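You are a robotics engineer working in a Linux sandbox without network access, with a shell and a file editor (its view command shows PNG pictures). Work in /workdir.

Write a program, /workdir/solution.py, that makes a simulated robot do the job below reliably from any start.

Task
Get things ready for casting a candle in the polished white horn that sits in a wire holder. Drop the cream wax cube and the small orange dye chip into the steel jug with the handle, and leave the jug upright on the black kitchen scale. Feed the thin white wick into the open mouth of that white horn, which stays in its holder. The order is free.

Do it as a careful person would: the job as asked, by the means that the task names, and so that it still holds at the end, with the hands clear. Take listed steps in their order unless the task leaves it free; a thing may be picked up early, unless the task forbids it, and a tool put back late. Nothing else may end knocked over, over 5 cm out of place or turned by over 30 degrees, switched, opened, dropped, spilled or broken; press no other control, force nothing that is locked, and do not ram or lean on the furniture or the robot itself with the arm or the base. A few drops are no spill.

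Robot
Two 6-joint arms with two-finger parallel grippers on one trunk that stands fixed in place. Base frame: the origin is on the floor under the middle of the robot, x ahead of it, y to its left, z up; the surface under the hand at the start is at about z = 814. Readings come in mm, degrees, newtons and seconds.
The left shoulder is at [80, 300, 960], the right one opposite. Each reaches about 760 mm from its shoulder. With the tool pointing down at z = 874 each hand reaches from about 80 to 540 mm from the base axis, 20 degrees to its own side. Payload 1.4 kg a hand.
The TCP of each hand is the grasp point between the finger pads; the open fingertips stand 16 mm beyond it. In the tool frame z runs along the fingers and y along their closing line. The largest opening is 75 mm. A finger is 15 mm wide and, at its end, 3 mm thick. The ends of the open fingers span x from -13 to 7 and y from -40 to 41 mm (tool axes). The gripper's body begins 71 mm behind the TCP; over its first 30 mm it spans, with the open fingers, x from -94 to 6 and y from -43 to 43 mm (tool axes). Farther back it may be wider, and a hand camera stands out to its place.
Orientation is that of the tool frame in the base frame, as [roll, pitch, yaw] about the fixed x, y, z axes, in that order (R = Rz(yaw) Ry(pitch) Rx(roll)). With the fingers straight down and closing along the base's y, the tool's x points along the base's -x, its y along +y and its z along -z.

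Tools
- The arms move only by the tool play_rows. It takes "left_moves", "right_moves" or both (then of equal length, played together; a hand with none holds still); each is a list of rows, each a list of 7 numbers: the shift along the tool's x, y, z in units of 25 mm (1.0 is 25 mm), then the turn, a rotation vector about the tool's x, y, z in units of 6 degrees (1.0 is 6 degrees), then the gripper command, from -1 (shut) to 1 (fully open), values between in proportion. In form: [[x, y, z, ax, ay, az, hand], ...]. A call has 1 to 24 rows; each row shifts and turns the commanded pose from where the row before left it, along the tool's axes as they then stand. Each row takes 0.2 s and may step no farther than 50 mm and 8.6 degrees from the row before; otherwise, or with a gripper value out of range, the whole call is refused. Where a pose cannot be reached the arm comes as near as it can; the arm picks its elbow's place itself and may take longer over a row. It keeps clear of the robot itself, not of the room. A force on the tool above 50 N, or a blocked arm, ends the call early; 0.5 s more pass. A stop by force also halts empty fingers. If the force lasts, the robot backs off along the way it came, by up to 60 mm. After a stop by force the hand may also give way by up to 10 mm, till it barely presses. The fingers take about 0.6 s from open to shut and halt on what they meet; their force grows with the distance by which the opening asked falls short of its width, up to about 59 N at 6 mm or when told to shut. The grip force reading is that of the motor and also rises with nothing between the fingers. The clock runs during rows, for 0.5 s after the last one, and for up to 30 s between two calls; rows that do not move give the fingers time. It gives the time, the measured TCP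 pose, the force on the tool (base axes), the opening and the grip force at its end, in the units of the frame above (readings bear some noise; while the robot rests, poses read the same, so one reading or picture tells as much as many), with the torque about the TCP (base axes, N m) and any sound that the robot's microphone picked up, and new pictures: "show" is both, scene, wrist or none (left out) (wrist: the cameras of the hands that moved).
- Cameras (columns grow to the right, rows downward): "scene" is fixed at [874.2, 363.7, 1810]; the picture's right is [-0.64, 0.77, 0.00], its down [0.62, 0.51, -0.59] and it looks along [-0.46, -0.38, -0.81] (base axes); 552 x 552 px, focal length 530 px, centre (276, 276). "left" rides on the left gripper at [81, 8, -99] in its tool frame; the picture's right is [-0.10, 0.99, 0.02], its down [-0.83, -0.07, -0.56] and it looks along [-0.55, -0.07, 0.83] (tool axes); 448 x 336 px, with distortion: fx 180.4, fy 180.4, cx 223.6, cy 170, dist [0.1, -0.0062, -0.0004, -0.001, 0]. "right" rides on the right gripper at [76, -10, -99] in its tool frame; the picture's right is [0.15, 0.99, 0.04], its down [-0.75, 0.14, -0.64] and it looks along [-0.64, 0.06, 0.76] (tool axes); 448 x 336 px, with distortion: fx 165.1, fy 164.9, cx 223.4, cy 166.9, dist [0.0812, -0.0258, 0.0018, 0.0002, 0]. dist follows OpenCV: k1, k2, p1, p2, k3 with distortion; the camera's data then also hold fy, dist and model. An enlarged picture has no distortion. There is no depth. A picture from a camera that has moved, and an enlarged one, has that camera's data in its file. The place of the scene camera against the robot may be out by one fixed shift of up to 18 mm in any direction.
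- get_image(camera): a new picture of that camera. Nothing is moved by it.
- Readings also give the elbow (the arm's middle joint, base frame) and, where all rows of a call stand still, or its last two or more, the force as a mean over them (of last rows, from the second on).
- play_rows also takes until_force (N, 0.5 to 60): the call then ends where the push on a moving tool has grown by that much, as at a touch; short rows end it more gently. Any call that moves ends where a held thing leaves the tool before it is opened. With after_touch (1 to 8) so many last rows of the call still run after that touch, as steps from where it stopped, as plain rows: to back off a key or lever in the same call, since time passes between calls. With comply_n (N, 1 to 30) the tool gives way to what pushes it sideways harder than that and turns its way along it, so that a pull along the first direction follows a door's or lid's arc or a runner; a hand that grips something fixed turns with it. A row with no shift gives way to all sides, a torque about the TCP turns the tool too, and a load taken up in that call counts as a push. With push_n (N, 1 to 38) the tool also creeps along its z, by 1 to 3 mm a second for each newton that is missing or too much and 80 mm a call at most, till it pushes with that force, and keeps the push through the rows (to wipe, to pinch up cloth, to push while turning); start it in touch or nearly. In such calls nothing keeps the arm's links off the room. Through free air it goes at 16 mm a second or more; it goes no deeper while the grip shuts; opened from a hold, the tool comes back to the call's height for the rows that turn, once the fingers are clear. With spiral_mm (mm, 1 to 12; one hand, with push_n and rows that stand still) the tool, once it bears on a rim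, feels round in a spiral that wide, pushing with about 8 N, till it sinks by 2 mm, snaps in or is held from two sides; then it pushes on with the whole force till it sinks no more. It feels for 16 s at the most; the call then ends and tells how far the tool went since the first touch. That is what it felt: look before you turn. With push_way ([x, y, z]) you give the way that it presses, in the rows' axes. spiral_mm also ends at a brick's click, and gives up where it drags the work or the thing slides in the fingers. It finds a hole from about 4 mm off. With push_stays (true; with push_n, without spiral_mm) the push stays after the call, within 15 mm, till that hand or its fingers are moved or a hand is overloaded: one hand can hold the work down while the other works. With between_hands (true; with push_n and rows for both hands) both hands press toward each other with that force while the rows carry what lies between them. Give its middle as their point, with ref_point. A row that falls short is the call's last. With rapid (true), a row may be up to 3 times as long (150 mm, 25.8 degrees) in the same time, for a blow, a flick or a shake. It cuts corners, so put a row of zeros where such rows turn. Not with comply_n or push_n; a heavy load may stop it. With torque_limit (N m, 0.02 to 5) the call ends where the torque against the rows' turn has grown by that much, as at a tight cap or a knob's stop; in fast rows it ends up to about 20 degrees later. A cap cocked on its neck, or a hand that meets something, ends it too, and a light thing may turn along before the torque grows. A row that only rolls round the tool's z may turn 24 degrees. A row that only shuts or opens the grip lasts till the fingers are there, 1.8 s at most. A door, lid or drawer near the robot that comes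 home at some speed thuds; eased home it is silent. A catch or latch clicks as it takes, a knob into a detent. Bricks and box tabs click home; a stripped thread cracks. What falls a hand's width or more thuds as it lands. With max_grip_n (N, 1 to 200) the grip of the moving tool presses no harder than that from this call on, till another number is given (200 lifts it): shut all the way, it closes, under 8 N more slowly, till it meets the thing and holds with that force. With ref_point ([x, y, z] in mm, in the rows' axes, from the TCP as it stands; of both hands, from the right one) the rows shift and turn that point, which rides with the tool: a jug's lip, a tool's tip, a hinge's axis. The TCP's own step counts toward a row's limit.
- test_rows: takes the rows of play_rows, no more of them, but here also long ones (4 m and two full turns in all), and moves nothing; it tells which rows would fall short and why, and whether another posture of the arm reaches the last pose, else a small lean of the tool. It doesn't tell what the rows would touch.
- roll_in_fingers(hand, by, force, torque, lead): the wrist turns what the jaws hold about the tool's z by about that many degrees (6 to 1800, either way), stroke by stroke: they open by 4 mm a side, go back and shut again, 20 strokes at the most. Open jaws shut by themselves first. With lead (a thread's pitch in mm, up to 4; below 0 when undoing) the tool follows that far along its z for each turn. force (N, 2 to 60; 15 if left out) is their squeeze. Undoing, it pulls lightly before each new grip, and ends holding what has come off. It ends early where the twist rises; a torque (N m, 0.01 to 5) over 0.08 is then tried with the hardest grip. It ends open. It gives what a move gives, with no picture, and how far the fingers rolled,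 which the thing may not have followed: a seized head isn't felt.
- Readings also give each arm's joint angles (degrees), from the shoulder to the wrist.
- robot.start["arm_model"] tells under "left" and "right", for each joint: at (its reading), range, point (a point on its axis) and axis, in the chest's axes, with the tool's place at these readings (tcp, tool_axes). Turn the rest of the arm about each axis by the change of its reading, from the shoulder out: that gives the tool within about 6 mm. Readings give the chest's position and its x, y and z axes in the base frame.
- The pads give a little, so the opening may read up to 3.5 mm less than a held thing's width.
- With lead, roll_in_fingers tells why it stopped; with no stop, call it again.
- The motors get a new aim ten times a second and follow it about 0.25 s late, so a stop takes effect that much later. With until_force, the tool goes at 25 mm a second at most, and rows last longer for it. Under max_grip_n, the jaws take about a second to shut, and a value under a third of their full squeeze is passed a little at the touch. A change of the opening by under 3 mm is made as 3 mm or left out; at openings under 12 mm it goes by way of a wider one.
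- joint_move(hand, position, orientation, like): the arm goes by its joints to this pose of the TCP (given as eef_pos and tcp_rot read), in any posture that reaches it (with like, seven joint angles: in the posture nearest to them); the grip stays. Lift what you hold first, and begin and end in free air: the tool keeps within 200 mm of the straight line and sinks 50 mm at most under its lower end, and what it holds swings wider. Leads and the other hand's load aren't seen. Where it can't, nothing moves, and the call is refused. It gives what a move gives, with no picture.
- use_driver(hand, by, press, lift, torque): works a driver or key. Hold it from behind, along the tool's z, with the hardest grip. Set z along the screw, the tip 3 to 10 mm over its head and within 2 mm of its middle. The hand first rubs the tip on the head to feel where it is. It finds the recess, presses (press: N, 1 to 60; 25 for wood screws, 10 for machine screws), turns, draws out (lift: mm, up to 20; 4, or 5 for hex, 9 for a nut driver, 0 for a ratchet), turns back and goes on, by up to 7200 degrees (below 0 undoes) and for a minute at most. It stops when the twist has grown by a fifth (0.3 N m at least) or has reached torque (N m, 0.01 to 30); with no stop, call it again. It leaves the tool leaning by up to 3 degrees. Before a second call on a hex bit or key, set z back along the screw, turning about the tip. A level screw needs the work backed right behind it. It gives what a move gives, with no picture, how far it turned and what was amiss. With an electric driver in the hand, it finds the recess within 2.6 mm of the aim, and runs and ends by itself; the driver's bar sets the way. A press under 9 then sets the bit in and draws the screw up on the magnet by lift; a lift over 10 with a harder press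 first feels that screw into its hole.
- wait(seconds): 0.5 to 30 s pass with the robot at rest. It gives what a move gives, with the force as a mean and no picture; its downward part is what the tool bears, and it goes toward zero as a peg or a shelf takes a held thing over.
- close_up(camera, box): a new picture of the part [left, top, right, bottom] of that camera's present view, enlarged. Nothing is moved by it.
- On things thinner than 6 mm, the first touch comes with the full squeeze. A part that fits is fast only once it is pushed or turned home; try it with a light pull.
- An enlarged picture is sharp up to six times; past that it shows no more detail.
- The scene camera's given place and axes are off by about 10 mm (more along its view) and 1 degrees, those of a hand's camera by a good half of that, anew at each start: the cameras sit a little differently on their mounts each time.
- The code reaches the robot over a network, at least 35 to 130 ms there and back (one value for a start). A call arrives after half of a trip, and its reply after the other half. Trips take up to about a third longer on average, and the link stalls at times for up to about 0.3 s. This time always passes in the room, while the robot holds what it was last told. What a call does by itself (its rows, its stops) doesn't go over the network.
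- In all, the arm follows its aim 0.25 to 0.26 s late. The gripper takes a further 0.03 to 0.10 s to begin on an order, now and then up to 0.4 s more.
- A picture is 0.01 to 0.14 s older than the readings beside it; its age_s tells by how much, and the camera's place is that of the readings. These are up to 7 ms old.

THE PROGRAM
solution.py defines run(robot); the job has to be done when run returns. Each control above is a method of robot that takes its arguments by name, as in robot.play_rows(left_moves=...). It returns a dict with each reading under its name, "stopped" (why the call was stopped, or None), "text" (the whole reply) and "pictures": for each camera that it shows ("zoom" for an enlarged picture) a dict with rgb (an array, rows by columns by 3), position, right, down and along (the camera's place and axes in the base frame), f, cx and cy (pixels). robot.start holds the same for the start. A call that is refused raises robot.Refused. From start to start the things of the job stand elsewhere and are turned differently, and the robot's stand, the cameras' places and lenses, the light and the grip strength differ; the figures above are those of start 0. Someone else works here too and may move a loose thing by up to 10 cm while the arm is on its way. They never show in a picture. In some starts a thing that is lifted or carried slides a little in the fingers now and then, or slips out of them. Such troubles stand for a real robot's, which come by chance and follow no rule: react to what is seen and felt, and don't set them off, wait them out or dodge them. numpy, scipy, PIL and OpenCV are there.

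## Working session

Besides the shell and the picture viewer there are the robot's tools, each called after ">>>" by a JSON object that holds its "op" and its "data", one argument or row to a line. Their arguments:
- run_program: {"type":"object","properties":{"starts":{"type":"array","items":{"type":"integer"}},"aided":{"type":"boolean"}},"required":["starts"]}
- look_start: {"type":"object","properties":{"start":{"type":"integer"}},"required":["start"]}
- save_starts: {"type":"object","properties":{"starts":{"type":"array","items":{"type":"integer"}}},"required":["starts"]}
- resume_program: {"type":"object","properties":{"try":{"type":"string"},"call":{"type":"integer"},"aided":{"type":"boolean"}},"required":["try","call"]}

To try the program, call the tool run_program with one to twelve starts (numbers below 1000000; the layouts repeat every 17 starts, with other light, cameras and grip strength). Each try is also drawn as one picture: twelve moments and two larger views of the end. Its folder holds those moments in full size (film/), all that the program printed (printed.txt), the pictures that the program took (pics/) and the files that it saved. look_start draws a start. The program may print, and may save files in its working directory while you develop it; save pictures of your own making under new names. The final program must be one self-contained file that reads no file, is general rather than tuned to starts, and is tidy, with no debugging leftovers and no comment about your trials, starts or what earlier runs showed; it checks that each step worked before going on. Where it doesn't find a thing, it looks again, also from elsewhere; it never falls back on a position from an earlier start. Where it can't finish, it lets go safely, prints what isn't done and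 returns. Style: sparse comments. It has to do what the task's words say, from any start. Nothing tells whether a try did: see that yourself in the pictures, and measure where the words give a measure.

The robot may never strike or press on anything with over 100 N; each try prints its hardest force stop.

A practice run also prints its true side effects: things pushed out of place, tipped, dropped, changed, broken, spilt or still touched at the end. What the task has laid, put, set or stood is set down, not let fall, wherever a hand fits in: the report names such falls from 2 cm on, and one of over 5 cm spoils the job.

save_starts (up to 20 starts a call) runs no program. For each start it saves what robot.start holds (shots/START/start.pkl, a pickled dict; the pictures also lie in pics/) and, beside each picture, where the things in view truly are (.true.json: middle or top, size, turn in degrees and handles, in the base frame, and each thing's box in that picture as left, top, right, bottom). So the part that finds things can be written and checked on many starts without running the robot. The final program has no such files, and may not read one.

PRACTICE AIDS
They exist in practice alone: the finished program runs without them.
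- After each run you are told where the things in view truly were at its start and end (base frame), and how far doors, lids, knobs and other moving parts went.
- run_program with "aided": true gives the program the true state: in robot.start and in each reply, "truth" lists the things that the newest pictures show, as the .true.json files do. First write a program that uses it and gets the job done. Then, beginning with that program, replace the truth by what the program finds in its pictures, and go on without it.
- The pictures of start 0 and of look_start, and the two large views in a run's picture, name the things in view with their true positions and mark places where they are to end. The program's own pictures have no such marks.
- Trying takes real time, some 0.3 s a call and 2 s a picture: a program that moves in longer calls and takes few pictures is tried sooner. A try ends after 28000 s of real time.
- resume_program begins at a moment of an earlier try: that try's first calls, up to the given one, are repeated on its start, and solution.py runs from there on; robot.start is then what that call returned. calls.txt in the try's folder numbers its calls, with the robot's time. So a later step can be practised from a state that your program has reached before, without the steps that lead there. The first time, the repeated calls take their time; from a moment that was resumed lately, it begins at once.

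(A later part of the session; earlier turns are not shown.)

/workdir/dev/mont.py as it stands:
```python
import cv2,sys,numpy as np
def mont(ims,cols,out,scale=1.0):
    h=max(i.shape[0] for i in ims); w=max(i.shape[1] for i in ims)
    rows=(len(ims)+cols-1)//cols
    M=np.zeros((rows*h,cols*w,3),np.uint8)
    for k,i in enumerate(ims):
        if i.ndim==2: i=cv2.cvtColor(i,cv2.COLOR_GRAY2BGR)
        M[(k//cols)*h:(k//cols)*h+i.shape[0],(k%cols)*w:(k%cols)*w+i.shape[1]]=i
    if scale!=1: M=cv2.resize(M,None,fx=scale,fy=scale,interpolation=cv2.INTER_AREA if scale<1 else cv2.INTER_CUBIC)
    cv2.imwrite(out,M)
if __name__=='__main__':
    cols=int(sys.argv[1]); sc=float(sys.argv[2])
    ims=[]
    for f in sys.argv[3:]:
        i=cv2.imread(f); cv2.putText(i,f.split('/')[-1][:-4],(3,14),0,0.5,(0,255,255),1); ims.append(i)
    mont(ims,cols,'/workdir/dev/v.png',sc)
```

>>> {"op": "run_program", "data": {
  "starts": [680009,680010,680011,680012,680013,680014,680015,680016]
}}

```text
start 680009: the program ran to its end; ended at 206 s after 160 calls; force stops 0; side effects: none; picture: runs/050_start680009/film.png
truly, at the start (base frame, mm): wax cube middle [529.0, -270.0, 798.0], turned -150.0 degrees; big wax jug middle [653.0, -99.0, 847.0], turned 60.0 degrees; dye chip middle [534.0, -218.0, 791.0], turned 137.0 degrees; kitchen scale pan top [452.0, -434.0, 803.0], turned -112.0 degrees; tabbed wick middle [607.0, -405.0, 836.0], turned -130.0 degrees; polished horn middle [793.0, -470.0, 920.0], turned -22.0 degrees; kitchen scale middle [437.0, -428.0, 795.0], turned -112.0 degrees; kitchen scale tare button middle [344.0, -445.0, 804.0], slid to -0.0 (shut 0.0, open 2.0); slotted wick bar middle [581.0, -472.0, 789.0], turned -127.0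 degrees; oil bottle cap middle [682.0, -315.0, 919.0], turned -168.0 degrees; linseed oil bottle middle [682.0, -315.0, 855.0], turned -168.0 degrees; slotted wick bar middle [507.0, -561.0, 789.0], turned -132.0 degrees; lighter safety slide middle [585.0, -528.0, 807.0], slid to -0.0 (shut 0.0, open 6.0); long lighter middle [559.0, -559.0, 796.0], turned -130.0 degrees; lighter button middle [568.0, -548.0, 809.0], slid to -0.0 (shut 0.0, open 6.0); candle snuffer middle [626.0, -582.0, 803.0], turned -137.0 degrees
truly, at the end (base frame, mm): wax cube middle [472.0, -441.0, 819.0], turned -121.0 degrees; big wax jug middle [479.0, -430.0, 864.0], turned 13.0 degrees; kitchen scale pan top [452.0, -434.0, 803.0], turned -112.0 degrees; tabbed wick middle [709.0, -436.0, 964.0], turned -109.0 degrees; polished horn middle [793.0, -470.0, 920.0], turned -22.0 degrees; kitchen scale tare button middle [344.0, -445.0, 804.0], slid to -0.0 (shut 0.0, open 2.0); kitchen scale middle [437.0, -428.0, 795.0], turned -112.0 degrees; oil bottle cap middle [682.0, -315.0, 919.0], turned -168.0 degrees; slotted wick bar middle [581.0, -472.0, 789.0], turned -127.0 degrees; slotted wick bar middle [507.0, -561.0, 789.0], turned -132.0 degrees; lighter button middle [568.0, -548.0, 809.0], slid to -0.0 (shut 0.0, open 6.0); lighter safety slide middle [585.0, -528.0, 807.0], slid to -0.0 (shut 0.0, open 6.0); linseed oil bottle middle [682.0, -315.0, 855.0], turned -168.0 degrees; long lighter middle [559.0, -559.0, 796.0], turned -130.0 degrees; cow horn middle [125.0, -646.0, 804.0], turned -143.0 degrees
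truly, parts that move: kitchen scale tare button slides from 0 (shut) to 2 (open) mm: -0 at the start, -0 to -0 on the way, -0 at the end; lighter safety slide slides from 0 (shut) to 6 (open) mm: -0 at the start, -0 to -0 on the way, -0 at the end; lighter button slides from 0 (shut) to 6 (open) mm: -0 at the start, -0 to -0 on the way, -0 at the end
Done.

start 680010: the program ran to its end; ended at 229 s after 183 calls; force stops 0; side effects: none; picture: runs/050_start680010/film.png
truly, at the start (base frame, mm): wax cube middle [508.0, 1.0, 816.0], turned -99.0 degrees; big wax jug middle [412.0, 298.0, 866.0], turned -147.0 degrees; dye chip middle [353.0, 79.0, 808.0], turned 170.0 degrees; kitchen scale pan top [445.0, -186.0, 820.0], turned -80.0 degrees; tabbed wick middle [578.0, -64.0, 854.0], turned -95.0 degrees; polished horn middle [740.0, 13.0, 941.0], turned 22.0 degrees; kitchen scale tare button middle [357.0, -254.0, 821.0], slid to -0.0 (shut 0.0, open 2.0); kitchen scale middle [428.0, -189.0, 812.0], turned -80.0 degrees; linseed oil bottle middle [533.0, -443.0, 873.0], turned -68.0 degrees; oil bottle cap middle [533.0, -443.0, 939.0], turned -68.0 degrees; slotted wick bar middle [592.0, -272.0, 806.0], turned -82.0 degrees; slotted wick bar middle [565.0, -137.0, 806.0], turned 109.0 degrees; lighter button middle [621.0, -203.0, 826.0], slid to -0.0 (shut 0.0, open 6.0); dye tray middle [532.0, 221.0, 807.0], turned -57.0 degrees; lighter safety slide middle [620.0, -177.0, 825.0], slid to -0.0 (shut 0.0, open 6.0); funnel middle [397.0, 546.0, 863.0], turned -6.0 degrees
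truly, at the end (base frame, mm): wax cube middle [423.0, -174.0, 837.0], turned -107.0 degrees; big wax jug middle [425.0, -185.0, 883.0], turned -175.0 degrees; dye chip middle [446.0, -181.0, 830.0], turned 102.0 degrees; kitchen scale pan top [445.0, -186.0, 820.0], turned -80.0 degrees; tabbed wick middle [654.0, -15.0, 986.0], turned -102.0 degrees; polished horn middle [740.0, 13.0, 941.0], turned 22.0 degrees; oil bottle cap middle [533.0, -443.0, 939.0], turned -68.0 degrees; kitchen scale tare button middle [357.0, -254.0, 821.0], slid to -0.0 (shut 0.0, open 2.0); linseed oil bottle middle [533.0, -443.0, 873.0], turned -68.0 degrees; funnel middle [397.0, 546.0, 863.0], turned -6.0 degrees; cow horn middle [350.0, -581.0, 821.0], turned -102.0 degrees; kitchen scale middle [428.0, -189.0, 812.0], turned -80.0 degrees; dye tray middle [532.0, 221.0, 807.0], turned -57.0 degrees; slotted wick bar middle [592.0, -272.0, 806.0], turned -82.0 degrees; stirring stick middle [503.0, 576.0, 806.0], turned -84.0 degrees; lighter button middle [621.0, -203.0, 826.0], slid to -0.0 (shut 0.0, open 6.0)
truly, parts that move: kitchen scale tare button slides from 0 (shut) to 2 (open) mm: -0 at the start, -0 to -0 on the way, -0 at the end; lighter button slides from 0 (shut) to 6 (open) mm: -0 at the start, -0 to -0 on the way, -0 at the end; lighter safety slide slides from 0 (shut) to 6 (open) mm: -0 at the start, -0 to -0 on the way, -0 at the end
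Done.

start 680011: the program ran to its end; ended at 211 s after 155 calls; force stops 0; side effects: none; picture: runs/050_start680011/film.png
truly, at the start (base frame, mm): wax cube middle [471.0, 41.0, 819.0], turned 21.0 degrees; big wax jug middle [372.0, 222.0, 869.0], turned 124.0 degrees; dye chip middle [420.0, 132.0, 811.0], turned 52.0 degrees; kitchen scale pan top [445.0, -138.0, 823.0], turned -86.0 degrees; tabbed wick middle [558.0, -23.0, 858.0], turned -81.0 degrees; polished horn middle [704.0, 78.0, 944.0], turned -8.0 degrees; dye tray middle [479.0, 305.0, 810.0], turned -99.0 degrees; kitchen scale tare button middle [350.0, -197.0, 824.0], slid to -0.0 (shut 0.0, open 2.0); slotted wick bar middle [555.0, -268.0, 809.0], turned -98.0 degrees; kitchen scale middle [428.0, -139.0, 815.0], turned -86.0 degrees; wax tray middle [688.0, 275.0, 815.0], turned -75.0 degrees; cow horn middle [346.0, -562.0, 824.0], turned -99.0 degrees; lighter button middle [605.0, -173.0, 829.0], slid to -0.0 (shut 0.0, open 6.0); lighter safety slide middle [603.0, -146.0, 828.0], slid to -0.0 (shut 0.0, open 6.0); slotted wick bar middle [560.0, -107.0, 809.0], turned -83.0 degrees; long lighter middle [606.0, -187.0, 816.0], turned -86.0 degrees
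truly, at the end (base frame, mm): wax cube middle [444.0, -139.0, 840.0], turned 57.0 degrees; big wax jug middle [436.0, -116.0, 886.0], turned 109.0 degrees; kitchen scale pan top [445.0, -138.0, 823.0], turned -86.0 degrees; tabbed wick middle [611.0, 93.0, 990.0], turned -70.0 degrees; polished horn middle [704.0, 78.0, 944.0], turned -8.0 degrees; kitchen scale tare button middle [350.0, -197.0, 824.0], slid to -0.0 (shut 0.0, open 2.0); cow horn middle [346.0, -562.0, 824.0], turned -99.0 degrees; dye tray middle [479.0, 305.0, 810.0], turned -99.0 degrees; kitchen scale middle [428.0, -139.0, 815.0], turned -86.0 degrees; slotted wick bar middle [555.0, -268.0, 809.0], turned -98.0 degrees; stirring stick middle [521.0, 572.0, 809.0], turned -72.0 degrees; lighter button middle [605.0, -173.0, 829.0], slid to -0.0 (shut 0.0, open 6.0); lighter safety slide middle [603.0, -146.0, 828.0], slid to -0.0 (shut 0.0, open 6.0); long lighter middle [606.0, -187.0, 816.0], turned -86.0 degrees; slotted wick bar middle [560.0, -107.0, 809.0], turned -83.0 degrees; wax tray middle [688.0, 275.0, 815.0], turned -75.0 degrees
truly, parts that move: kitchen scale tare button slides from 0 (shut) to 2 (open) mm: -0 at the start, -0 to -0 on the way, -0 at the end; lighter button slides from 0 (shut) to 6 (open) mm: -0 at the start, -0 to -0 on the way, -0 at the end; lighter safety slide slides from 0 (shut) to 6 (open) mm: -0 at the start, -0 to -0 on the way, -0 at the end
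Done.

start 680012: the program ran to its end; ended at 249 s after 182 calls; force stops 0; side effects: none; picture: runs/050_start680012/film.png
truly, at the start (base frame, mm): wax cube middle [396.0, 38.0, 820.0], turned 107.0 degrees; big wax jug middle [524.0, 146.0, 870.0], turned 99.0 degrees; dye chip middle [586.0, -41.0, 812.0], turned -60.0 degrees; kitchen scale pan top [514.0, -200.0, 825.0], turned -90.0 degrees; tabbed wick middle [619.0, -94.0, 859.0], turned -82.0 degrees; polished horn middle [796.0, -5.0, 945.0], turned -9.0 degrees; kitchen scale tare button middle [415.0, -253.0, 826.0], slid to -0.0 (shut 0.0, open 2.0); funnel middle [471.0, -430.0, 867.0], turned -109.0 degrees; kitchen scale middle [496.0, -200.0, 816.0], turned -90.0 degrees; slotted wick bar middle [611.0, -323.0, 810.0], turned 78.0 degrees; cow horn middle [354.0, -589.0, 825.0], turned -108.0 degrees; dye tray middle [638.0, 231.0, 811.0], turned -73.0 degrees; slotted wick bar middle [631.0, -170.0, 810.0], turned -91.0 degrees; lighter button middle [680.0, -254.0, 830.0], slid to -0.0 (shut 0.0, open 6.0); lighter safety slide middle [686.0, -228.0, 829.0], slid to -0.0 (shut 0.0, open 6.0); long lighter middle [677.0, -268.0, 817.0], turned -103.0 degrees
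truly, at the end (base frame, mm): wax cube middle [519.0, -207.0, 842.0], turned 70.0 degrees; big wax jug middle [529.0, -181.0, 887.0], turned 41.0 degrees; kitchen scale pan top [514.0, -200.0, 825.0], turned -90.0 degrees; tabbed wick middle [704.0, 7.0, 991.0], turned -77.0 degrees; polished horn middle [796.0, -4.0, 945.0], turned -9.0 degrees; funnel middle [471.0, -430.0, 867.0], turned -109.0 degrees; kitchen scale tare button middle [415.0, -253.0, 826.0], slid to -0.0 (shut 0.0, open 2.0); cow horn middle [354.0, -589.0, 825.0], turned -108.0 degrees; kitchen scale middle [496.0, -200.0, 816.0], turned -90.0 degrees; slotted wick bar middle [611.0, -323.0, 810.0], turned 78.0 degrees; dye tray middle [638.0, 231.0, 811.0], turned -73.0 degrees; lighter button middle [680.0, -254.0, 830.0], slid to -0.0 (shut 0.0, open 6.0); slotted wick bar middle [631.0, -170.0, 810.0], turned -91.0 degrees; lighter safety slide middle [686.0, -228.0, 829.0], slid to -0.0 (shut 0.0, open 6.0)
truly, parts that move: kitchen scale tare button slides from 0 (shut) to 2 (open) mm: -0 at the start, -0 to -0 on the way, -0 at the end; lighter button slides from 0 (shut) to 6 (open) mm: -0 at the start, -0 to -0 on the way, -0 at the end; lighter safety slide slides from 0 (shut) to 6 (open) mm: -0 at the start, -0 to -0 on the way, -0 at the end
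Done.

start 680013: the program ran to its end; ended at 303 s after 244 calls; force stops 0; side effects: none; picture: runs/050_start680013/film.png
truly, at the start (base frame, mm): wax cube middle [354.0, 30.0, 815.0], turned -164.0 degrees; big wax jug middle [367.0, 205.0, 866.0], turned 152.0 degrees; dye chip middle [424.0, 55.0, 808.0], turned 65.0 degrees; kitchen scale pan top [473.0, -161.0, 820.0], turned -83.0 degrees; tabbed wick middle [568.0, -11.0, 855.0], turned -83.0 degrees; polished horn middle [743.0, 89.0, 941.0], turned 17.0 degrees; kitchen scale tare button middle [381.0, -225.0, 821.0], slid to -0.0 (shut 0.0, open 2.0); funnel middle [443.0, 424.0, 863.0], turned 74.0 degrees; dye tray middle [505.0, 268.0, 807.0], turned -134.0 degrees; kitchen scale middle [456.0, -163.0, 812.0], turned -83.0 degrees; cow horn middle [396.0, -552.0, 821.0], turned -98.0 degrees; slotted wick bar middle [602.0, -229.0, 805.0], turned -101.0 degrees; lighter button middle [646.0, -154.0, 826.0], slid to -0.0 (shut 0.0, open 6.0); slotted wick bar middle [600.0, -89.0, 805.0], turned -81.0 degrees; lighter safety slide middle [644.0, -127.0, 824.0], slid to -0.0 (shut 0.0, open 6.0); long lighter middle [648.0, -169.0, 813.0], turned -84.0 degrees
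truly, at the end (base frame, mm): big wax jug middle [488.0, -138.0, 883.0], turned 64.0 degrees; dye chip middle [489.0, -143.0, 830.0], turned -31.0 degrees; kitchen scale pan top [473.0, -161.0, 820.0], turned -83.0 degrees; polished horn middle [743.0, 89.0, 941.0], turned 17.0 degrees; funnel middle [443.0, 424.0, 863.0], turned 74.0 degrees; kitchen scale tare button middle [381.0, -225.0, 821.0], slid to -0.0 (shut 0.0, open 2.0); cow horn middle [396.0, -552.0, 821.0], turned -98.0 degrees; dye tray middle [505.0, 268.0, 807.0], turned -134.0 degrees; kitchen scale middle [456.0, -163.0, 812.0], turned -83.0 degrees; slotted wick bar middle [602.0, -229.0, 805.0], turned -101.0 degrees; stirring stick middle [495.0, 594.0, 805.0], turned -68.0 degrees; lighter button middle [646.0, -154.0, 826.0], slid to -0.0 (shut 0.0, open 6.0)
truly, parts that move: kitchen scale tare button slides from 0 (shut) to 2 (open) mm: -0 at the start, -0 to -0 on the way, -0 at the end; lighter button slides from 0 (shut) to 6 (open) mm: -0 at the start, -0 to -0 on the way, -0 at the end; lighter safety slide slides from 0 (shut) to 6 (open) mm: -0 at the start, -0 to -0 on the way, -0 at the end
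Looking again: the jug has slid in the fingers
Done.

start 680014: the program ran to its end; ended at 194 s after 151 calls; force stops 0; side effects: none; picture: runs/050_start680014/film.png
truly, at the start (base frame, mm): wax cube middle [445.0, 102.0, 804.0], turned 70.0 degrees; big wax jug middle [385.0, 268.0, 853.0], turned 119.0 degrees; dye chip middle [484.0, 11.0, 797.0], turned 163.0 degrees; kitchen scale pan top [457.0, -126.0, 809.0], turned -102.0 degrees; tabbed wick middle [586.0, 29.0, 842.0], turned -86.0 degrees; polished horn middle [750.0, 127.0, 925.0], turned 0.0 degrees; dye tray middle [525.0, 281.0, 796.0], turned -67.0 degrees; cow horn middle [387.0, -498.0, 809.0], turned -100.0 degrees; kitchen scale tare button middle [353.0, -156.0, 810.0], slid to -0.0 (shut 0.0, open 2.0); funnel middle [536.0, -414.0, 850.0], turned -130.0 degrees; linseed oil bottle middle [455.0, 484.0, 860.0], turned -73.0 degrees; wax tray middle [673.0, 341.0, 800.0], turned -94.0 degrees; kitchen scale middle [441.0, -122.0, 800.0], turned -102.0 degrees; slotted wick bar middle [612.0, -210.0, 794.0], turned -85.0 degrees; lighter button middle [639.0, -121.0, 814.0], slid to -0.0 (shut 0.0, open 6.0); slotted wick bar middle [590.0, -71.0, 794.0], turned -94.0 degrees
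truly, at the end (base frame, mm): wax cube middle [478.0, -119.0, 827.0], turned 45.0 degrees; big wax jug middle [447.0, -106.0, 869.0], turned 118.0 degrees; dye chip middle [457.0, -125.0, 818.0], turned 133.0 degrees; kitchen scale pan top [457.0, -126.0, 809.0], turned -102.0 degrees; tabbed wick middle [659.0, 128.0, 970.0], turned -91.0 degrees; polished horn middle [750.0, 127.0, 925.0], turned 0.0 degrees; oil bottle cap middle [455.0, 484.0, 924.0], turned -73.0 degrees; linseed oil bottle middle [455.0, 484.0, 860.0], turned -73.0 degrees; cow horn middle [387.0, -498.0, 809.0], turned -100.0 degrees; funnel middle [536.0, -414.0, 850.0], turned -130.0 degrees; kitchen scale tare button middle [353.0, -156.0, 810.0], slid to -0.0 (shut 0.0, open 2.0); dye tray middle [525.0, 281.0, 796.0], turned -67.0 degrees; kitchen scale middle [441.0, -122.0, 800.0], turned -102.0 degrees; slotted wick bar middle [612.0, -210.0, 794.0], turned -85.0 degrees; wax tray middle [673.0, 341.0, 800.0], turned -94.0 degrees; stirring stick middle [498.0, 648.0, 794.0], turned -43.0 degrees
truly, parts that move: kitchen scale tare button slides from 0 (shut) to 2 (open) mm: -0 at the start, -0 to -0 on the way, -0 at the end; lighter button slides from 0 (shut) to 6 (open) mm: -0 at the start, -0 to -0 on the way, -0 at the end; lighter safety slide slides from 0 (shut) to 6 (open) mm: -0 at the start, -0 to -0 on the way, -0 at the end
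Done.

start 680015: the program ran to its end; ended at 214 s after 157 calls; force stops 0; side effects: none; picture: runs/050_start680015/film.png
truly, at the start (base frame, mm): wax cube middle [341.0, 73.0, 805.0], turned -149.0 degrees; big wax jug middle [435.0, 187.0, 855.0], turned 131.0 degrees; dye chip middle [417.0, -47.0, 798.0], turned -7.0 degrees; kitchen scale pan top [433.0, -200.0, 810.0], turned -110.0 degrees; tabbed wick middle [545.0, -83.0, 844.0], turned -91.0 degrees; polished horn middle [736.0, -64.0, 930.0], turned 8.0 degrees; kitchen scale tare button middle [323.0, -215.0, 811.0], slid to -0.0 (shut 0.0, open 2.0); kitchen scale middle [417.0, -194.0, 802.0], turned -110.0 degrees; slotted wick bar middle [533.0, -301.0, 795.0], turned -98.0 degrees; lighter button middle [578.0, -256.0, 816.0], slid to -0.0 (shut 0.0, open 6.0); dye tray middle [570.0, 229.0, 797.0], turned -98.0 degrees; slotted wick bar middle [546.0, -184.0, 795.0], turned -93.0 degrees; lighter safety slide middle [581.0, -230.0, 814.0], slid to -0.0 (shut 0.0, open 6.0); long lighter middle [576.0, -271.0, 802.0], turned -96.0 degrees; candle snuffer middle [632.0, -281.0, 810.0], turned -96.0 degrees; cow horn middle [255.0, -589.0, 811.0], turned -110.0 degrees
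truly, at the end (base frame, mm): wax cube middle [448.0, -202.0, 827.0], turned 154.0 degrees; big wax jug middle [428.0, -175.0, 872.0], turned 111.0 degrees; dye chip middle [400.0, -187.0, 819.0], turned 77.0 degrees; kitchen scale pan top [433.0, -200.0, 810.0], turned -110.0 degrees; tabbed wick middle [645.0, -78.0, 975.0], turned -107.0 degrees; polished horn middle [736.0, -64.0, 930.0], turned 9.0 degrees; kitchen scale tare button middle [323.0, -215.0, 811.0], slid to -0.0 (shut 0.0, open 2.0); kitchen scale middle [417.0, -194.0, 802.0], turned -110.0 degrees; cow horn middle [255.0, -589.0, 811.0], turned -110.0 degrees; slotted wick bar middle [533.0, -301.0, 795.0], turned -98.0 degrees; lighter button middle [578.0, -256.0, 816.0], slid to -0.0 (shut 0.0, open 6.0); lighter safety slide middle [581.0, -230.0, 814.0], slid to -0.0 (shut 0.0, open 6.0); dye tray middle [570.0, 229.0, 797.0], turned -98.0 degrees; long lighter middle [576.0, -271.0, 802.0], turned -96.0 degrees; slotted wick bar middle [546.0, -184.0, 795.0], turned -93.0 degrees; candle snuffer middle [632.0, -281.0, 810.0], turned -96.0 degrees
truly, parts that move: kitchen scale tare button slides from 0 (shut) to 2 (open) mm: -0 at the start, -0 to -0 on the way, -0 at the end; lighter button slides from 0 (shut) to 6 (open) mm: -0 at the start, -0 to -0 on the way, -0 at the end; lighter safety slide slides from 0 (shut) to 6 (open) mm: -0 at the start, -0 to -0 on the way, -0 at the end
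Done.

start 680016: the program ran to its end; ended at 246 s after 181 calls; force stops 0; side effects: none; picture: runs/050_start680016/film.png
truly, at the start (base frame, mm): wax cube middle [324.0, -81.0, 812.0], turned -51.0 degrees; big wax jug middle [392.0, 227.0, 861.0], turned -90.0 degrees; dye chip middle [431.0, -62.0, 804.0], turned -126.0 degrees; kitchen scale pan top [417.0, -214.0, 817.0], turned -82.0 degrees; tabbed wick middle [556.0, -86.0, 850.0], turned -78.0 degrees; polished horn middle [707.0, -45.0, 935.0], turned -13.0 degrees; kitchen scale tare button middle [328.0, -278.0, 818.0], slid to -0.0 (shut 0.0, open 2.0); kitchen scale middle [400.0, -216.0, 808.0], turned -82.0 degrees; slotted wick bar middle [543.0, -301.0, 802.0], turned -97.0 degrees; dye tray middle [546.0, 149.0, 803.0], turned -114.0 degrees; lighter button middle [592.0, -240.0, 822.0], slid to -0.0 (shut 0.0, open 6.0); slotted wick bar middle [560.0, -179.0, 802.0], turned -99.0 degrees; long lighter middle [589.0, -255.0, 809.0], turned -100.0 degrees; linseed oil bottle middle [613.0, 100.0, 869.0], turned 39.0 degrees; oil bottle cap middle [613.0, 100.0, 934.0], turned 39.0 degrees; stirring stick middle [568.0, 532.0, 802.0], turned -96.0 degrees
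truly, at the end (base frame, mm): wax cube middle [431.0, -233.0, 835.0], turned 97.0 degrees; big wax jug middle [402.0, -225.0, 878.0], turned -139.0 degrees; dye chip middle [419.0, -213.0, 826.0], turned -75.0 degrees; kitchen scale pan top [417.0, -214.0, 817.0], turned -82.0 degrees; tabbed wick middle [619.0, -21.0, 980.0], turned -84.0 degrees; polished horn middle [707.0, -45.0, 935.0], turned -13.0 degrees; kitchen scale tare button middle [328.0, -278.0, 818.0], slid to -0.0 (shut 0.0, open 2.0); kitchen scale middle [400.0, -216.0, 808.0], turned -82.0 degrees; cow horn middle [276.0, -593.0, 817.0], turned -108.0 degrees; slotted wick bar middle [543.0, -301.0, 802.0], turned -97.0 degrees; lighter button middle [592.0, -240.0, 822.0], slid to -0.0 (shut 0.0, open 6.0); oil bottle cap middle [613.0, 100.0, 934.0], turned 39.0 degrees; lighter safety slide middle [596.0, -215.0, 821.0], slid to -0.0 (shut 0.0, open 6.0); dye tray middle [546.0, 149.0, 803.0], turned -114.0 degrees; slotted wick bar middle [560.0, -179.0, 802.0], turned -99.0 degrees; long lighter middle [589.0, -255.0, 809.0], turned -100.0 degrees
truly, parts that move: kitchen scale tare button slides from 0 (shut) to 2 (open) mm: -0 at the start, -0 to -0 on the way, -0 at the end; lighter button slides from 0 (shut) to 6 (open) mm: -0 at the start, -0 to -0 on the way, -0 at the end; lighter safety slide slides from 0 (shut) to 6 (open) mm: -0 at the start, -0 to -0 on the way, -0 at the end
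Done.
```

```bash
cd /workdir && cmp solution.py /tmp/solution_049.py && echo same && ls runs | tail -20 && cat dev/t41.py && cat dev/endcheck.py
```

```text
same
048_start340094
048_start340111
048_start340128
049_start680000
049_start680001
049_start680002
049_start680003
049_start680004
049_start680005
049_start680006
049_start680007
049_start680008
050_start680009
050_start680010
050_start680011
050_start680012
050_start680013
050_start680014
050_start680015
050_start680016
exec(open('/workdir/dev/lib.py').read())
import json
def cam(f):
    j=json.load(open(f)); R=np.array([j['right'],j['down'],j['along']]); e=np.array(j['position'])
    return e,(lambda P: (lambda l:l[...,:2]/l[...,2:]*j['f']+[j['cx'],j['cy']])((P-e)@R.T))
S={0:(482,-271,832,-66),1:(385,-289,852,-105),2:(419,-202,810,-108),3:(425,-211,826,-113),4:(437,-168,808,-65),5:(467,-80,794,-84),6:(421,-170,837,-99),7:(521,-122,817,-79),8:(432,-203,836,-97),9:(437,-428,803,-112),10:(428,-189,820,-80),11:(428,-139,823,-86),12:(496,-200,825,-90),13:(456,-163,820,-83),14:(441,-122,809,-102),15:(417,-194,810,-110),16:(400,-216,817,-82)}
rows=[]
for run in runs(sys.argv[1:]):
    n=int(run.split('start')[-1]); x,y,z,yaw=S[n%17]; row=[]
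    u,v=np.meshgrid(np.linspace(-70,70,180),np.linspace(-25,-135,140))
    P=np.array([x,y,z])+u[...,None]*level(yaw)+v[...,None]*level(yaw+90)
    for f in sorted(glob.glob(run+'/pics/*zoom.json'))[-3:]:
        e,pr=cam(f); row.append(cv2.remap(cv2.imread(f[:-4]+'png'),np.float32(pr(P)),None,cv2.INTER_CUBIC))
    row=np.hstack(row); cv2.putText(row,str(n),(4,18),0,.6,(0,255,255),2); rows.append(row)
mont(rows,3,'/workdir/dev/v.png')
# crops of the horn's mouth and the scale's display from a clean run's own scene zooms
exec(open('/workdir/dev/lib.py').read())
import json
def truth(n):
    for s in glob.glob('/workdir/shots/*'):
        if int(os.path.basename(s))%17==n%17:
            T={}
            for f in glob.glob(s+'/pics/*.true.json'):
                j=json.load(open(f)); j=j['things'] if isinstance(j,dict) else j
                for t in j:
                    if t['name'] in ('polished horn',) and abs(t['centre'][1])>300: continue
                    T.setdefault(t['name'],t)
            if 'polished horn' in T and T['polished horn']['size'][2]>140: return T
def cam(f):
    j=json.load(open(f)); R=np.array([j['right'],j['down'],j['along']]); e=np.array(j['position'])
    def pr(P):
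        l=R@(P-e); return l[:2]/l[2]*j['f']+[j['cx'],j['cy']], l[2]/j['f']
    return e,pr
ims=[]
for run in runs(sys.argv[1:]):
    n=int(run.split('start')[-1]); T=truth(n)
    if not T: print(n,'no truth'); continue
    m,_=true_mouth(T)
    best=[]
    for f in sorted(glob.glob(run+'/pics/*zoom.json')):
        e,pr=cam(f)
        if e[2]<1500: continue
        uv,mm=pr(m); foot,_=pr(m-228*UP)
        if 0.6<_<0.8 and norm(foot-276)<90: best.append((f,uv,mm,norm(foot-276)))
    if not best: print(n,'none'); continue
    f,uv,mm,_=min(best,key=lambda b:b[3]); im=cv2.imread(f[:-4]+'png'); s=240/(130/mm)
    c=cv2.warpAffine(im,np.array([[s,0,120-s*uv[0]],[0,s,120-s*uv[1]]]),(240,240),flags=cv2.INTER_CUBIC)
    cv2.putText(c,str(n),(4,18),0,.6,(0,255,255),2); ims.append(c)
mont(ims,5,'/workdir/dev/v.png')
```

```bash
cd /workdir && grep -n "def runs" -A8 dev/lib.py; python dev/t41.py '049_*' '050_*' && cp dev/v.png dev/v_scale.png; python dev/endcheck.py '049_*' '050_*' && cp dev/v.png dev/v_wick.png
```

```text
10:def runs(pats): return [r for p in pats for r in sorted(glob.glob('/workdir/runs/'+p),key=lambda s:(s.split('_start')[0],int(s.split('start')[-1])))]
11-def load(run):
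12-    L=pickle.load(open(run+'/log.pkl','rb'))
13-    for p in L:
14-        if p['rgb'].ndim<3: p['rgb']=cv2.imdecode(p['rgb'],1)
15-    return L
16-def mkview(p):
17-    v=View(p,p['cam'],p['now'],bool(p['box'])); v.tag=p['tag']; v.truth=p.get('truth'); return v
18-def bgr(v): return v.rgb[...,::-1].copy()
680003 none
680009 no truth
680016 none
```

View /workdir/dev/v_scale.png

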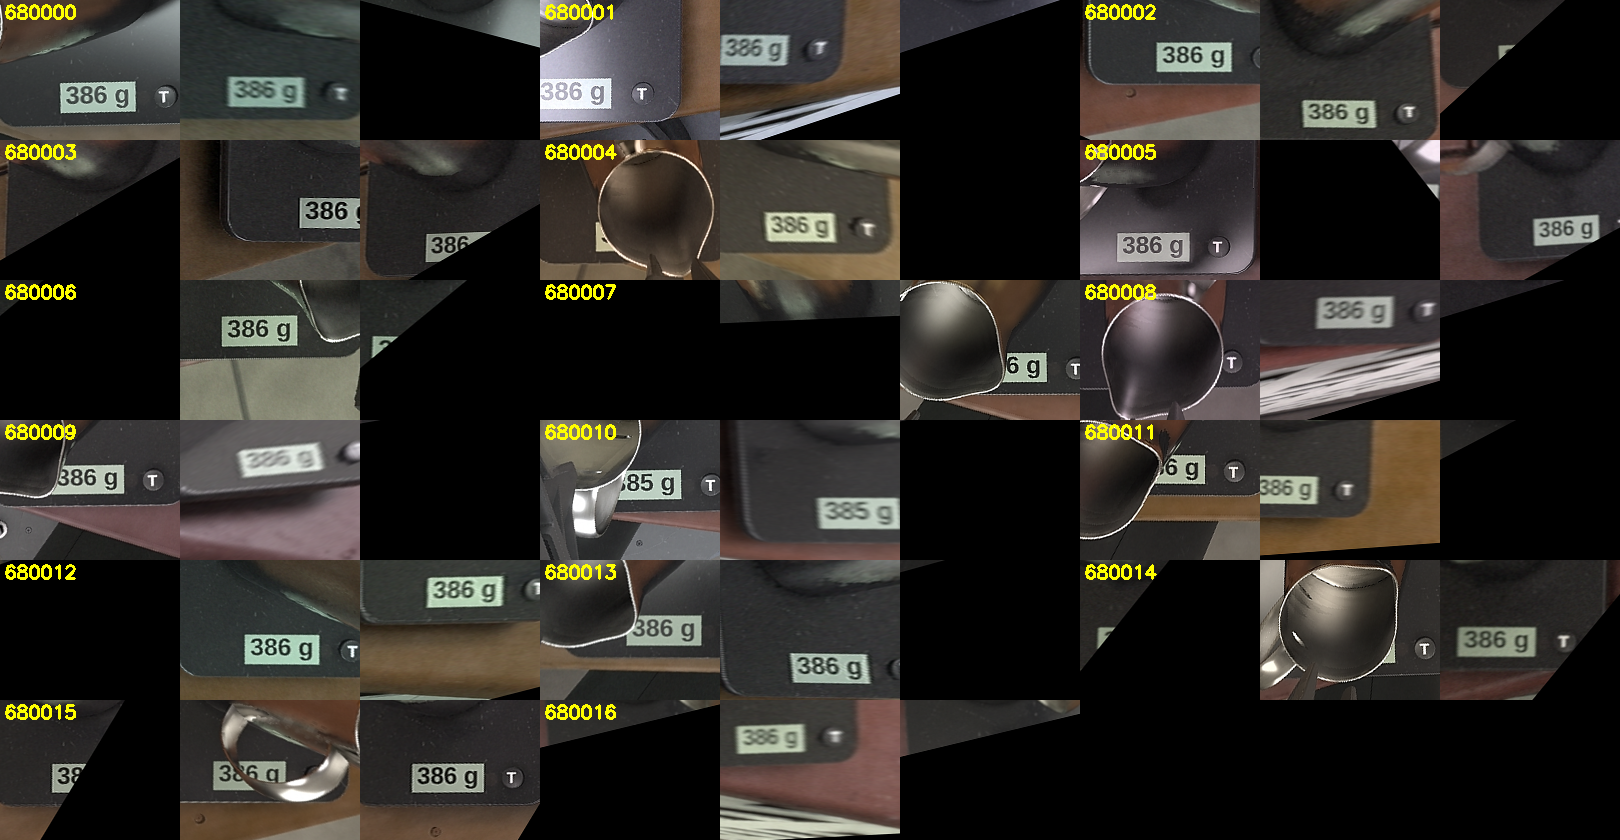

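View /workdir/dev/v_wick.png

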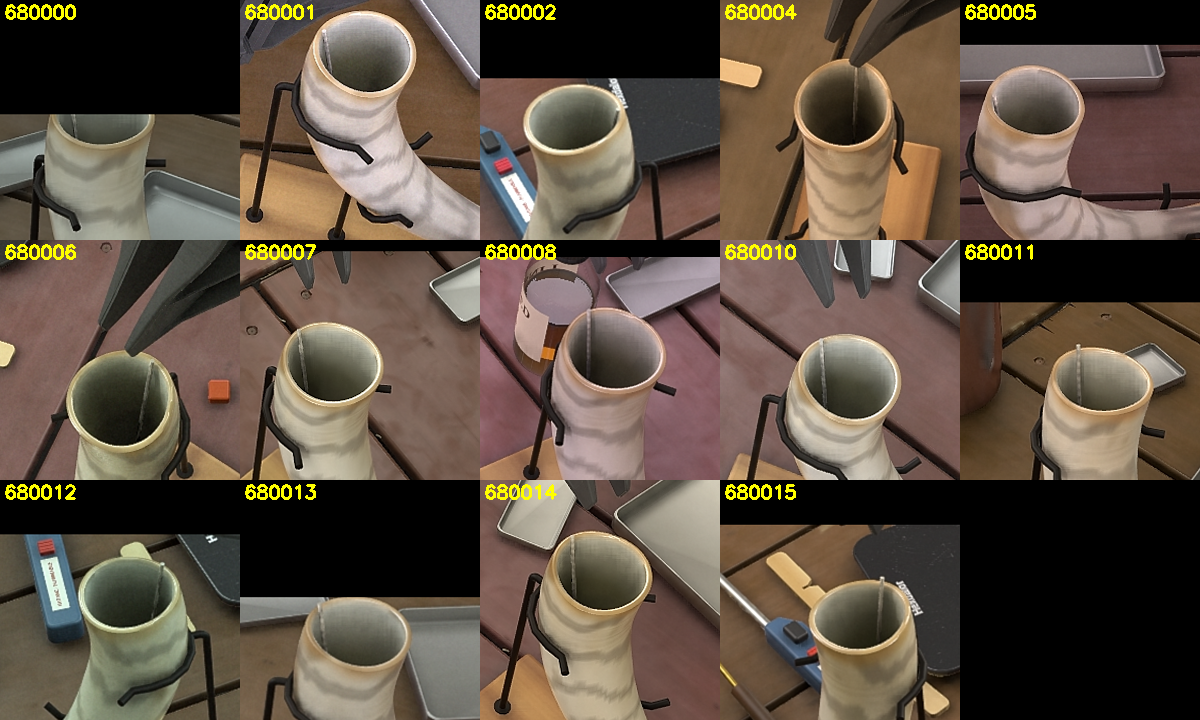

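View /workdir/runs/049_start680008/film.png

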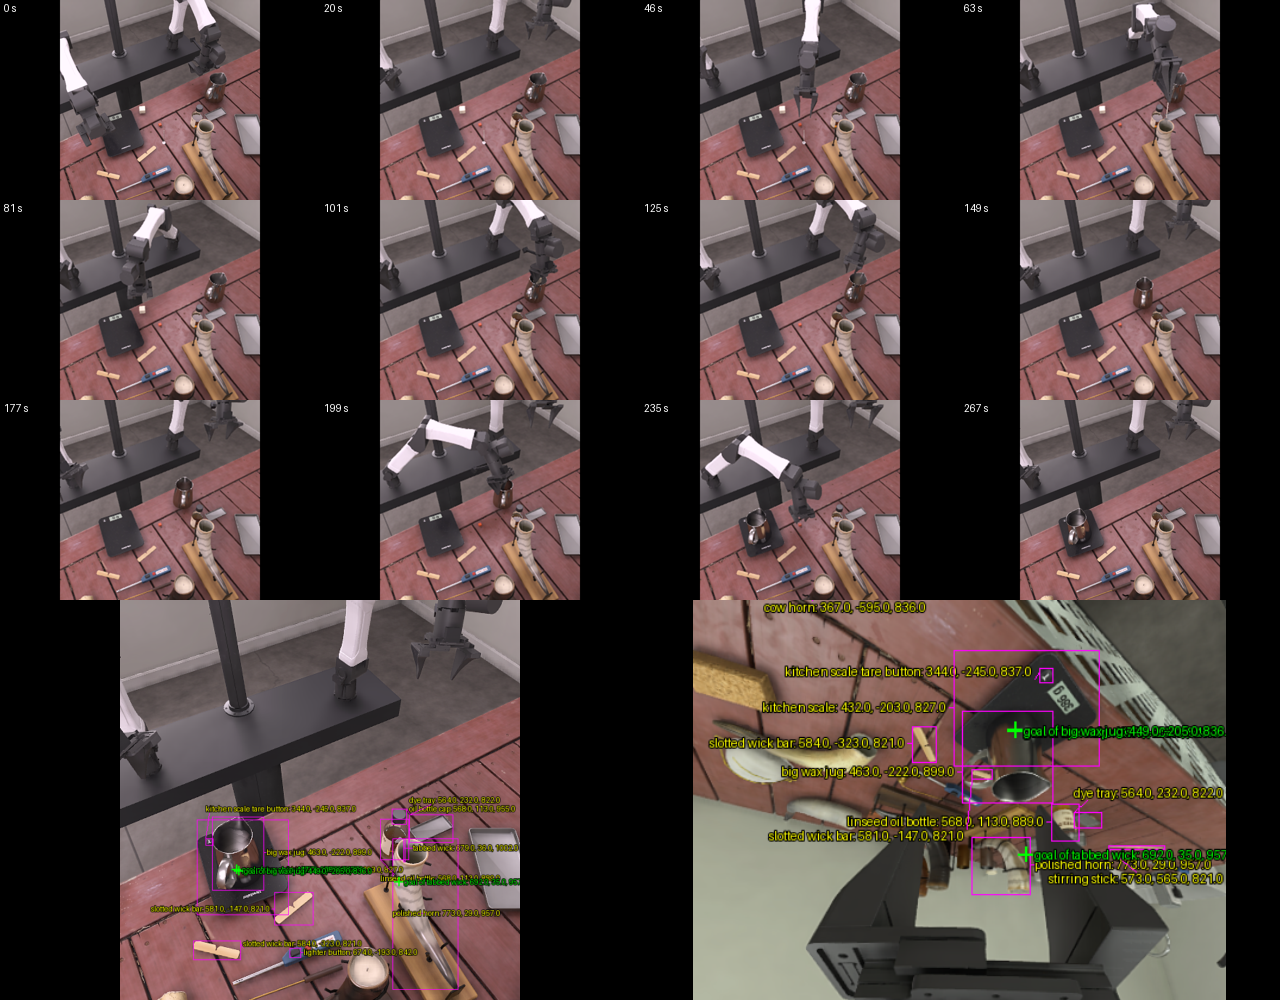

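```bash
cd /workdir && ls runs/050_start680010 runs/049_start680008 runs/049_start680008/film; echo; cat runs/049_start680008/printed.txt; echo; cat runs/050_start680010/printed.txt; echo; cat runs/050_start680013/printed.txt; echo; cut -c1-170 runs/049_start680008/calls.txt | sed -n 60,190p
```

```text
runs/049_start680008:
calls.txt
film
film.png
pics
printed.txt
solution.py

runs/049_start680008/film:
00_0s.png
01_20s.png
02_46s.png
03_63s.png
04_81s.png
05_101s.png
06_125s.png
07_149s.png
08_177s.png
09_199s.png
10_235s.png
11_267s.png

runs/050_start680010:
calls.txt
film
film.png
pics
printed.txt
solution.py

Looking again: stopped in row 13 (left hand): the held thing left the tool; the commanded pose is now the measured one
Done.

Done.

Looking again: the jug has slid in the fingers
Done.

60 73.2 s play_rows
61 75.0 s play_rows
62 75.0 s close_up
63 75.1 s close_up
64 80.5 s play_rows
65 80.6 s close_up
66 80.7 s close_up
67 80.8 s close_up
68 82.3 s play_rows
69 84.3 s play_rows
70 84.3 s close_up
71 84.4 s close_up
72 84.5 s close_up
73 86.5 s play_rows
74 88.7 s play_rows
75 91.2 s play_rows
76 94.8 s play_rows
77 97.9 s play_rows
78 98.0 s close_up
79 98.1 s close_up
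80 98.2 s close_up
81 99.6 s play_rows
82 101.3 s play_rows
83 102.3 s play_rows
84 103.5 s play_rows
85 105.5 s play_rows
86 105.5 s close_up
87 105.6 s close_up
88 105.7 s close_up
89 111.1 s play_rows
90 112.3 s play_rows
91 112.4 s close_up
92 112.5 s close_up
93 112.6 s close_up
94 116.8 s play_rows
95 118.8 s play_rows
96 118.8 s close_up
97 118.9 s close_up
98 119.0 s close_up
99 122.8 s play_rows
100 123.8 s play_rows
101 125.3 s play_rows
102 125.4 s close_up
103 125.5 s close_up
104 125.6 s close_up
105 127.7 s play_rows
106 128.8 s play_rows
107 130.0 s play_rows
108 132.2 s play_rows
109 133.2 s play_rows
110 136.6 s play_rows
111 137.6 s play_rows
112 138.7 s play_rows
113 140.7 s play_rows
114 143.5 s play_rows
115 144.8 s play_rows
116 147.0 s play_rows
117 148.6 s play_rows
118 152.2 s play_rows
119 152.2 s get_image
120 152.3 s close_up
121 152.4 s close_up
122 152.5 s get_image
123 152.5 s close_up
124 152.6 s close_up
125 152.7 s close_up
126 155.3 s play_rows
127 155.3 s get_image
128 155.4 s close_up
129 155.5 s close_up
130 155.6 s get_image
131 155.6 s close_up
132 155.7 s close_up
133 155.8 s close_up
134 158.4 s play_rows
135 158.4 s get_image
136 158.5 s close_up
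137 158.6 s close_up
138 158.7 s get_image
139 158.7 s close_up
140 158.8 s close_up
141 158.9 s close_up
142 162.5 s play_rows
143 162.5 s get_image
144 162.6 s get_image
145 162.7 s close_up
146 166.3 s play_rows
147 166.3 s get_image
148 166.4 s get_image
149 166.5 s close_up
150 166.6 s get_image
151 176.9 s close_up
152 177.0 s close_up
153 182.6 s play_rows
154 184.2 s play_rows
155 184.3 s close_up
156 184.3 s close_up
157 184.4 s close_up
158 187.1 s play_rows
159 191.6 s play_rows
160 191.6 s close_up
161 191.7 s close_up
162 191.9 s close_up
163 193.8 s play_rows
164 195.4 s play_rows
165 196.4 s play_rows
166 196.4 s close_up
167 196.5 s close_up
168 196.6 s close_up
169 198.7 s play_rows
170 199.6 s play_rows
171 200.8 s play_rows
172 202.0 s play_rows
173 204.1 s play_rows
174 207.3 s play_rows
175 210.5 s play_rows
176 211.4 s play_rows
177 212.6 s play_rows
178 212.7 s close_up
179 212.8 s close_up
180 212.9 s close_up
181 214.2 s play_rows
182 216.1 s play_rows
183 218.1 s play_rows
184 219.3 s play_rows
185 221.8 s play_rows
186 224.3 s play_rows
187 225.7 s play_rows
188 225.7 s close_up
189 225.8 s close_up
190 225.9 s close_up
```

View /workdir/runs/050_start680010/film.png

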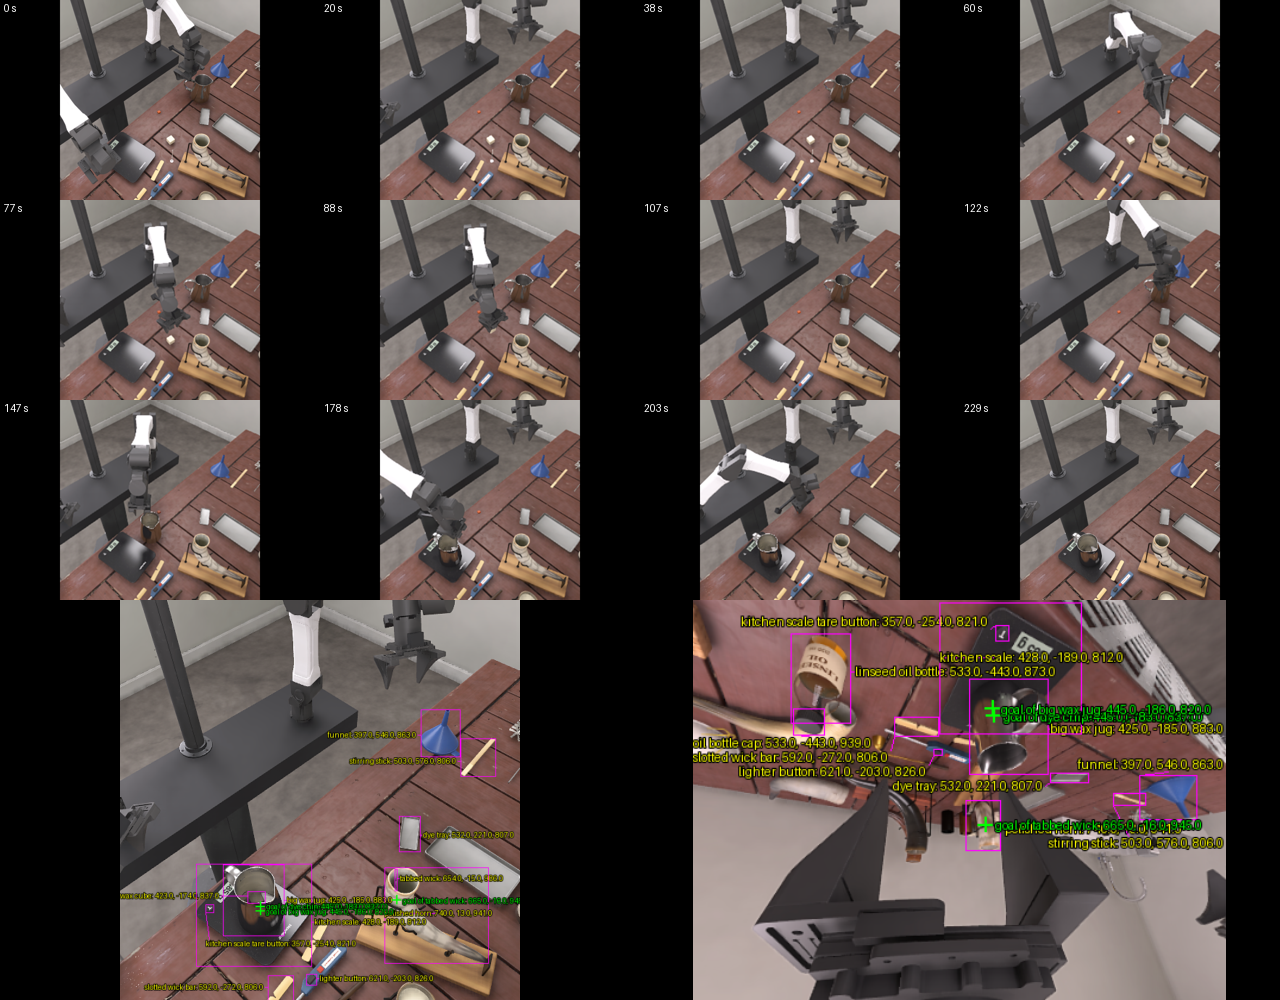

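```bash
cd /workdir && ls runs/050_start680010/pics/*.png | tail -24 | tr '\n' ' '; echo; python dev/mont.py 6 0.55 $(ls runs/050_start680010/pics/*zoom.png | tail -18) && cp dev/v.png dev/v_a.png; ls runs/049_start680008/pics/*.png | tr '\n' ' ' | sed 's#runs/049_start680008/pics/##g'; python dev/mont.py 3 1 runs/049_start680008/film/06_125s.png runs/049_start680008/film/07_149s.png runs/049_start680008/film/11_267s.png && cp dev/v.png dev/v_b.png
```

```text
runs/050_start680010/pics/146_zoom.png runs/050_start680010/pics/147_zoom.png runs/050_start680010/pics/148_zoom.png runs/050_start680010/pics/151_zoom.png runs/050_start680010/pics/152_zoom.png runs/050_start680010/pics/153_zoom.png runs/050_start680010/pics/160_zoom.png runs/050_start680010/pics/161_zoom.png runs/050_start680010/pics/162_zoom.png runs/050_start680010/pics/172_zoom.png runs/050_start680010/pics/173_zoom.png runs/050_start680010/pics/174_zoom.png runs/050_start680010/pics/177_zoom.png runs/050_start680010/pics/178_zoom.png runs/050_start680010/pics/179_zoom.png runs/050_start680010/pics/182_zoom.png runs/050_start680010/pics/183_zoom.png runs/050_start680010/pics/184_zoom.png runs/050_start680010/pics/194_zoom.png runs/050_start680010/pics/195_zoom.png runs/050_start680010/pics/196_zoom.png runs/050_start680010/pics/202_zoom.png runs/050_start680010/pics/203_zoom.png runs/050_start680010/pics/204_zoom.png 
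000_left.png 000_right.png 000_scene.png 004_left.png 005_zoom.png 006_zoom.png 007_right.png 008_zoom.png 009_zoom.png 010_zoom.png 012_left.png 013_zoom.png 014_zoom.png 015_right.png 016_zoom.png 017_zoom.png 018_zoom.png 021_left.png 022_zoom.png 023_zoom.png 024_right.png 025_zoom.png 026_zoom.png 027_zoom.png 029_left.png 030_right.png 031_zoom.png 034_left.png 035_right.png 036_zoom.png 037_scene.png 041_zoom.png 042_zoom.png 043_zoom.png 048_zoom.png 049_zoom.png 050_zoom.png 058_zoom.png 059_zoom.png 060_zoom.png 071_zoom.png 072_zoom.png 075_zoom.png 076_zoom.png 077_zoom.png 080_zoom.png 081_zoom.png 082_zoom.png 090_zoom.png 091_zoom.png 092_zoom.png 099_zoom.png 100_zoom.png 101_zoom.png 105_zoom.png 106_zoom.png 107_zoom.png 111_zoom.png 112_zoom.png 113_zoom.png 118_zoom.png 119_zoom.png 120_zoom.png 138_left.png 139_zoom.png 140_zoom.png 141_right.png 142_zoom.png 143_zoom.png 144_zoom.png 146_left.png 147_zoom.png 148_zoom.png 149_right.png 150_zoom.png 151_zoom.png 152_zoom.png 155_left.png 156_zoom.png 157_zoom.png 158_right.png 159_zoom.png 160_zoom.png 161_zoom.png 163_left.png 164_right.png 165_zoom.png 167_left.png 168_right.png 169_zoom.png 170_scene.png 171_zoom.png 173_zoom.png 176_zoom.png 177_zoom.png 178_zoom.png 182_zoom.png 183_zoom.png 184_zoom.png 188_zoom.png 189_zoom.png 190_zoom.png 202_zoom.png 203_zoom.png 204_zoom.png 213_zoom.png 214_zoom.png 215_zoom.png 217_zoom.png 218_zoom.png 219_zoom.png 224_zoom.png 225_zoom.png 226_zoom.png 235_zoom.png 236_zoom.png 237_zoom.png 243_zoom.png 244_zoom.png 245_zoom.png 
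```

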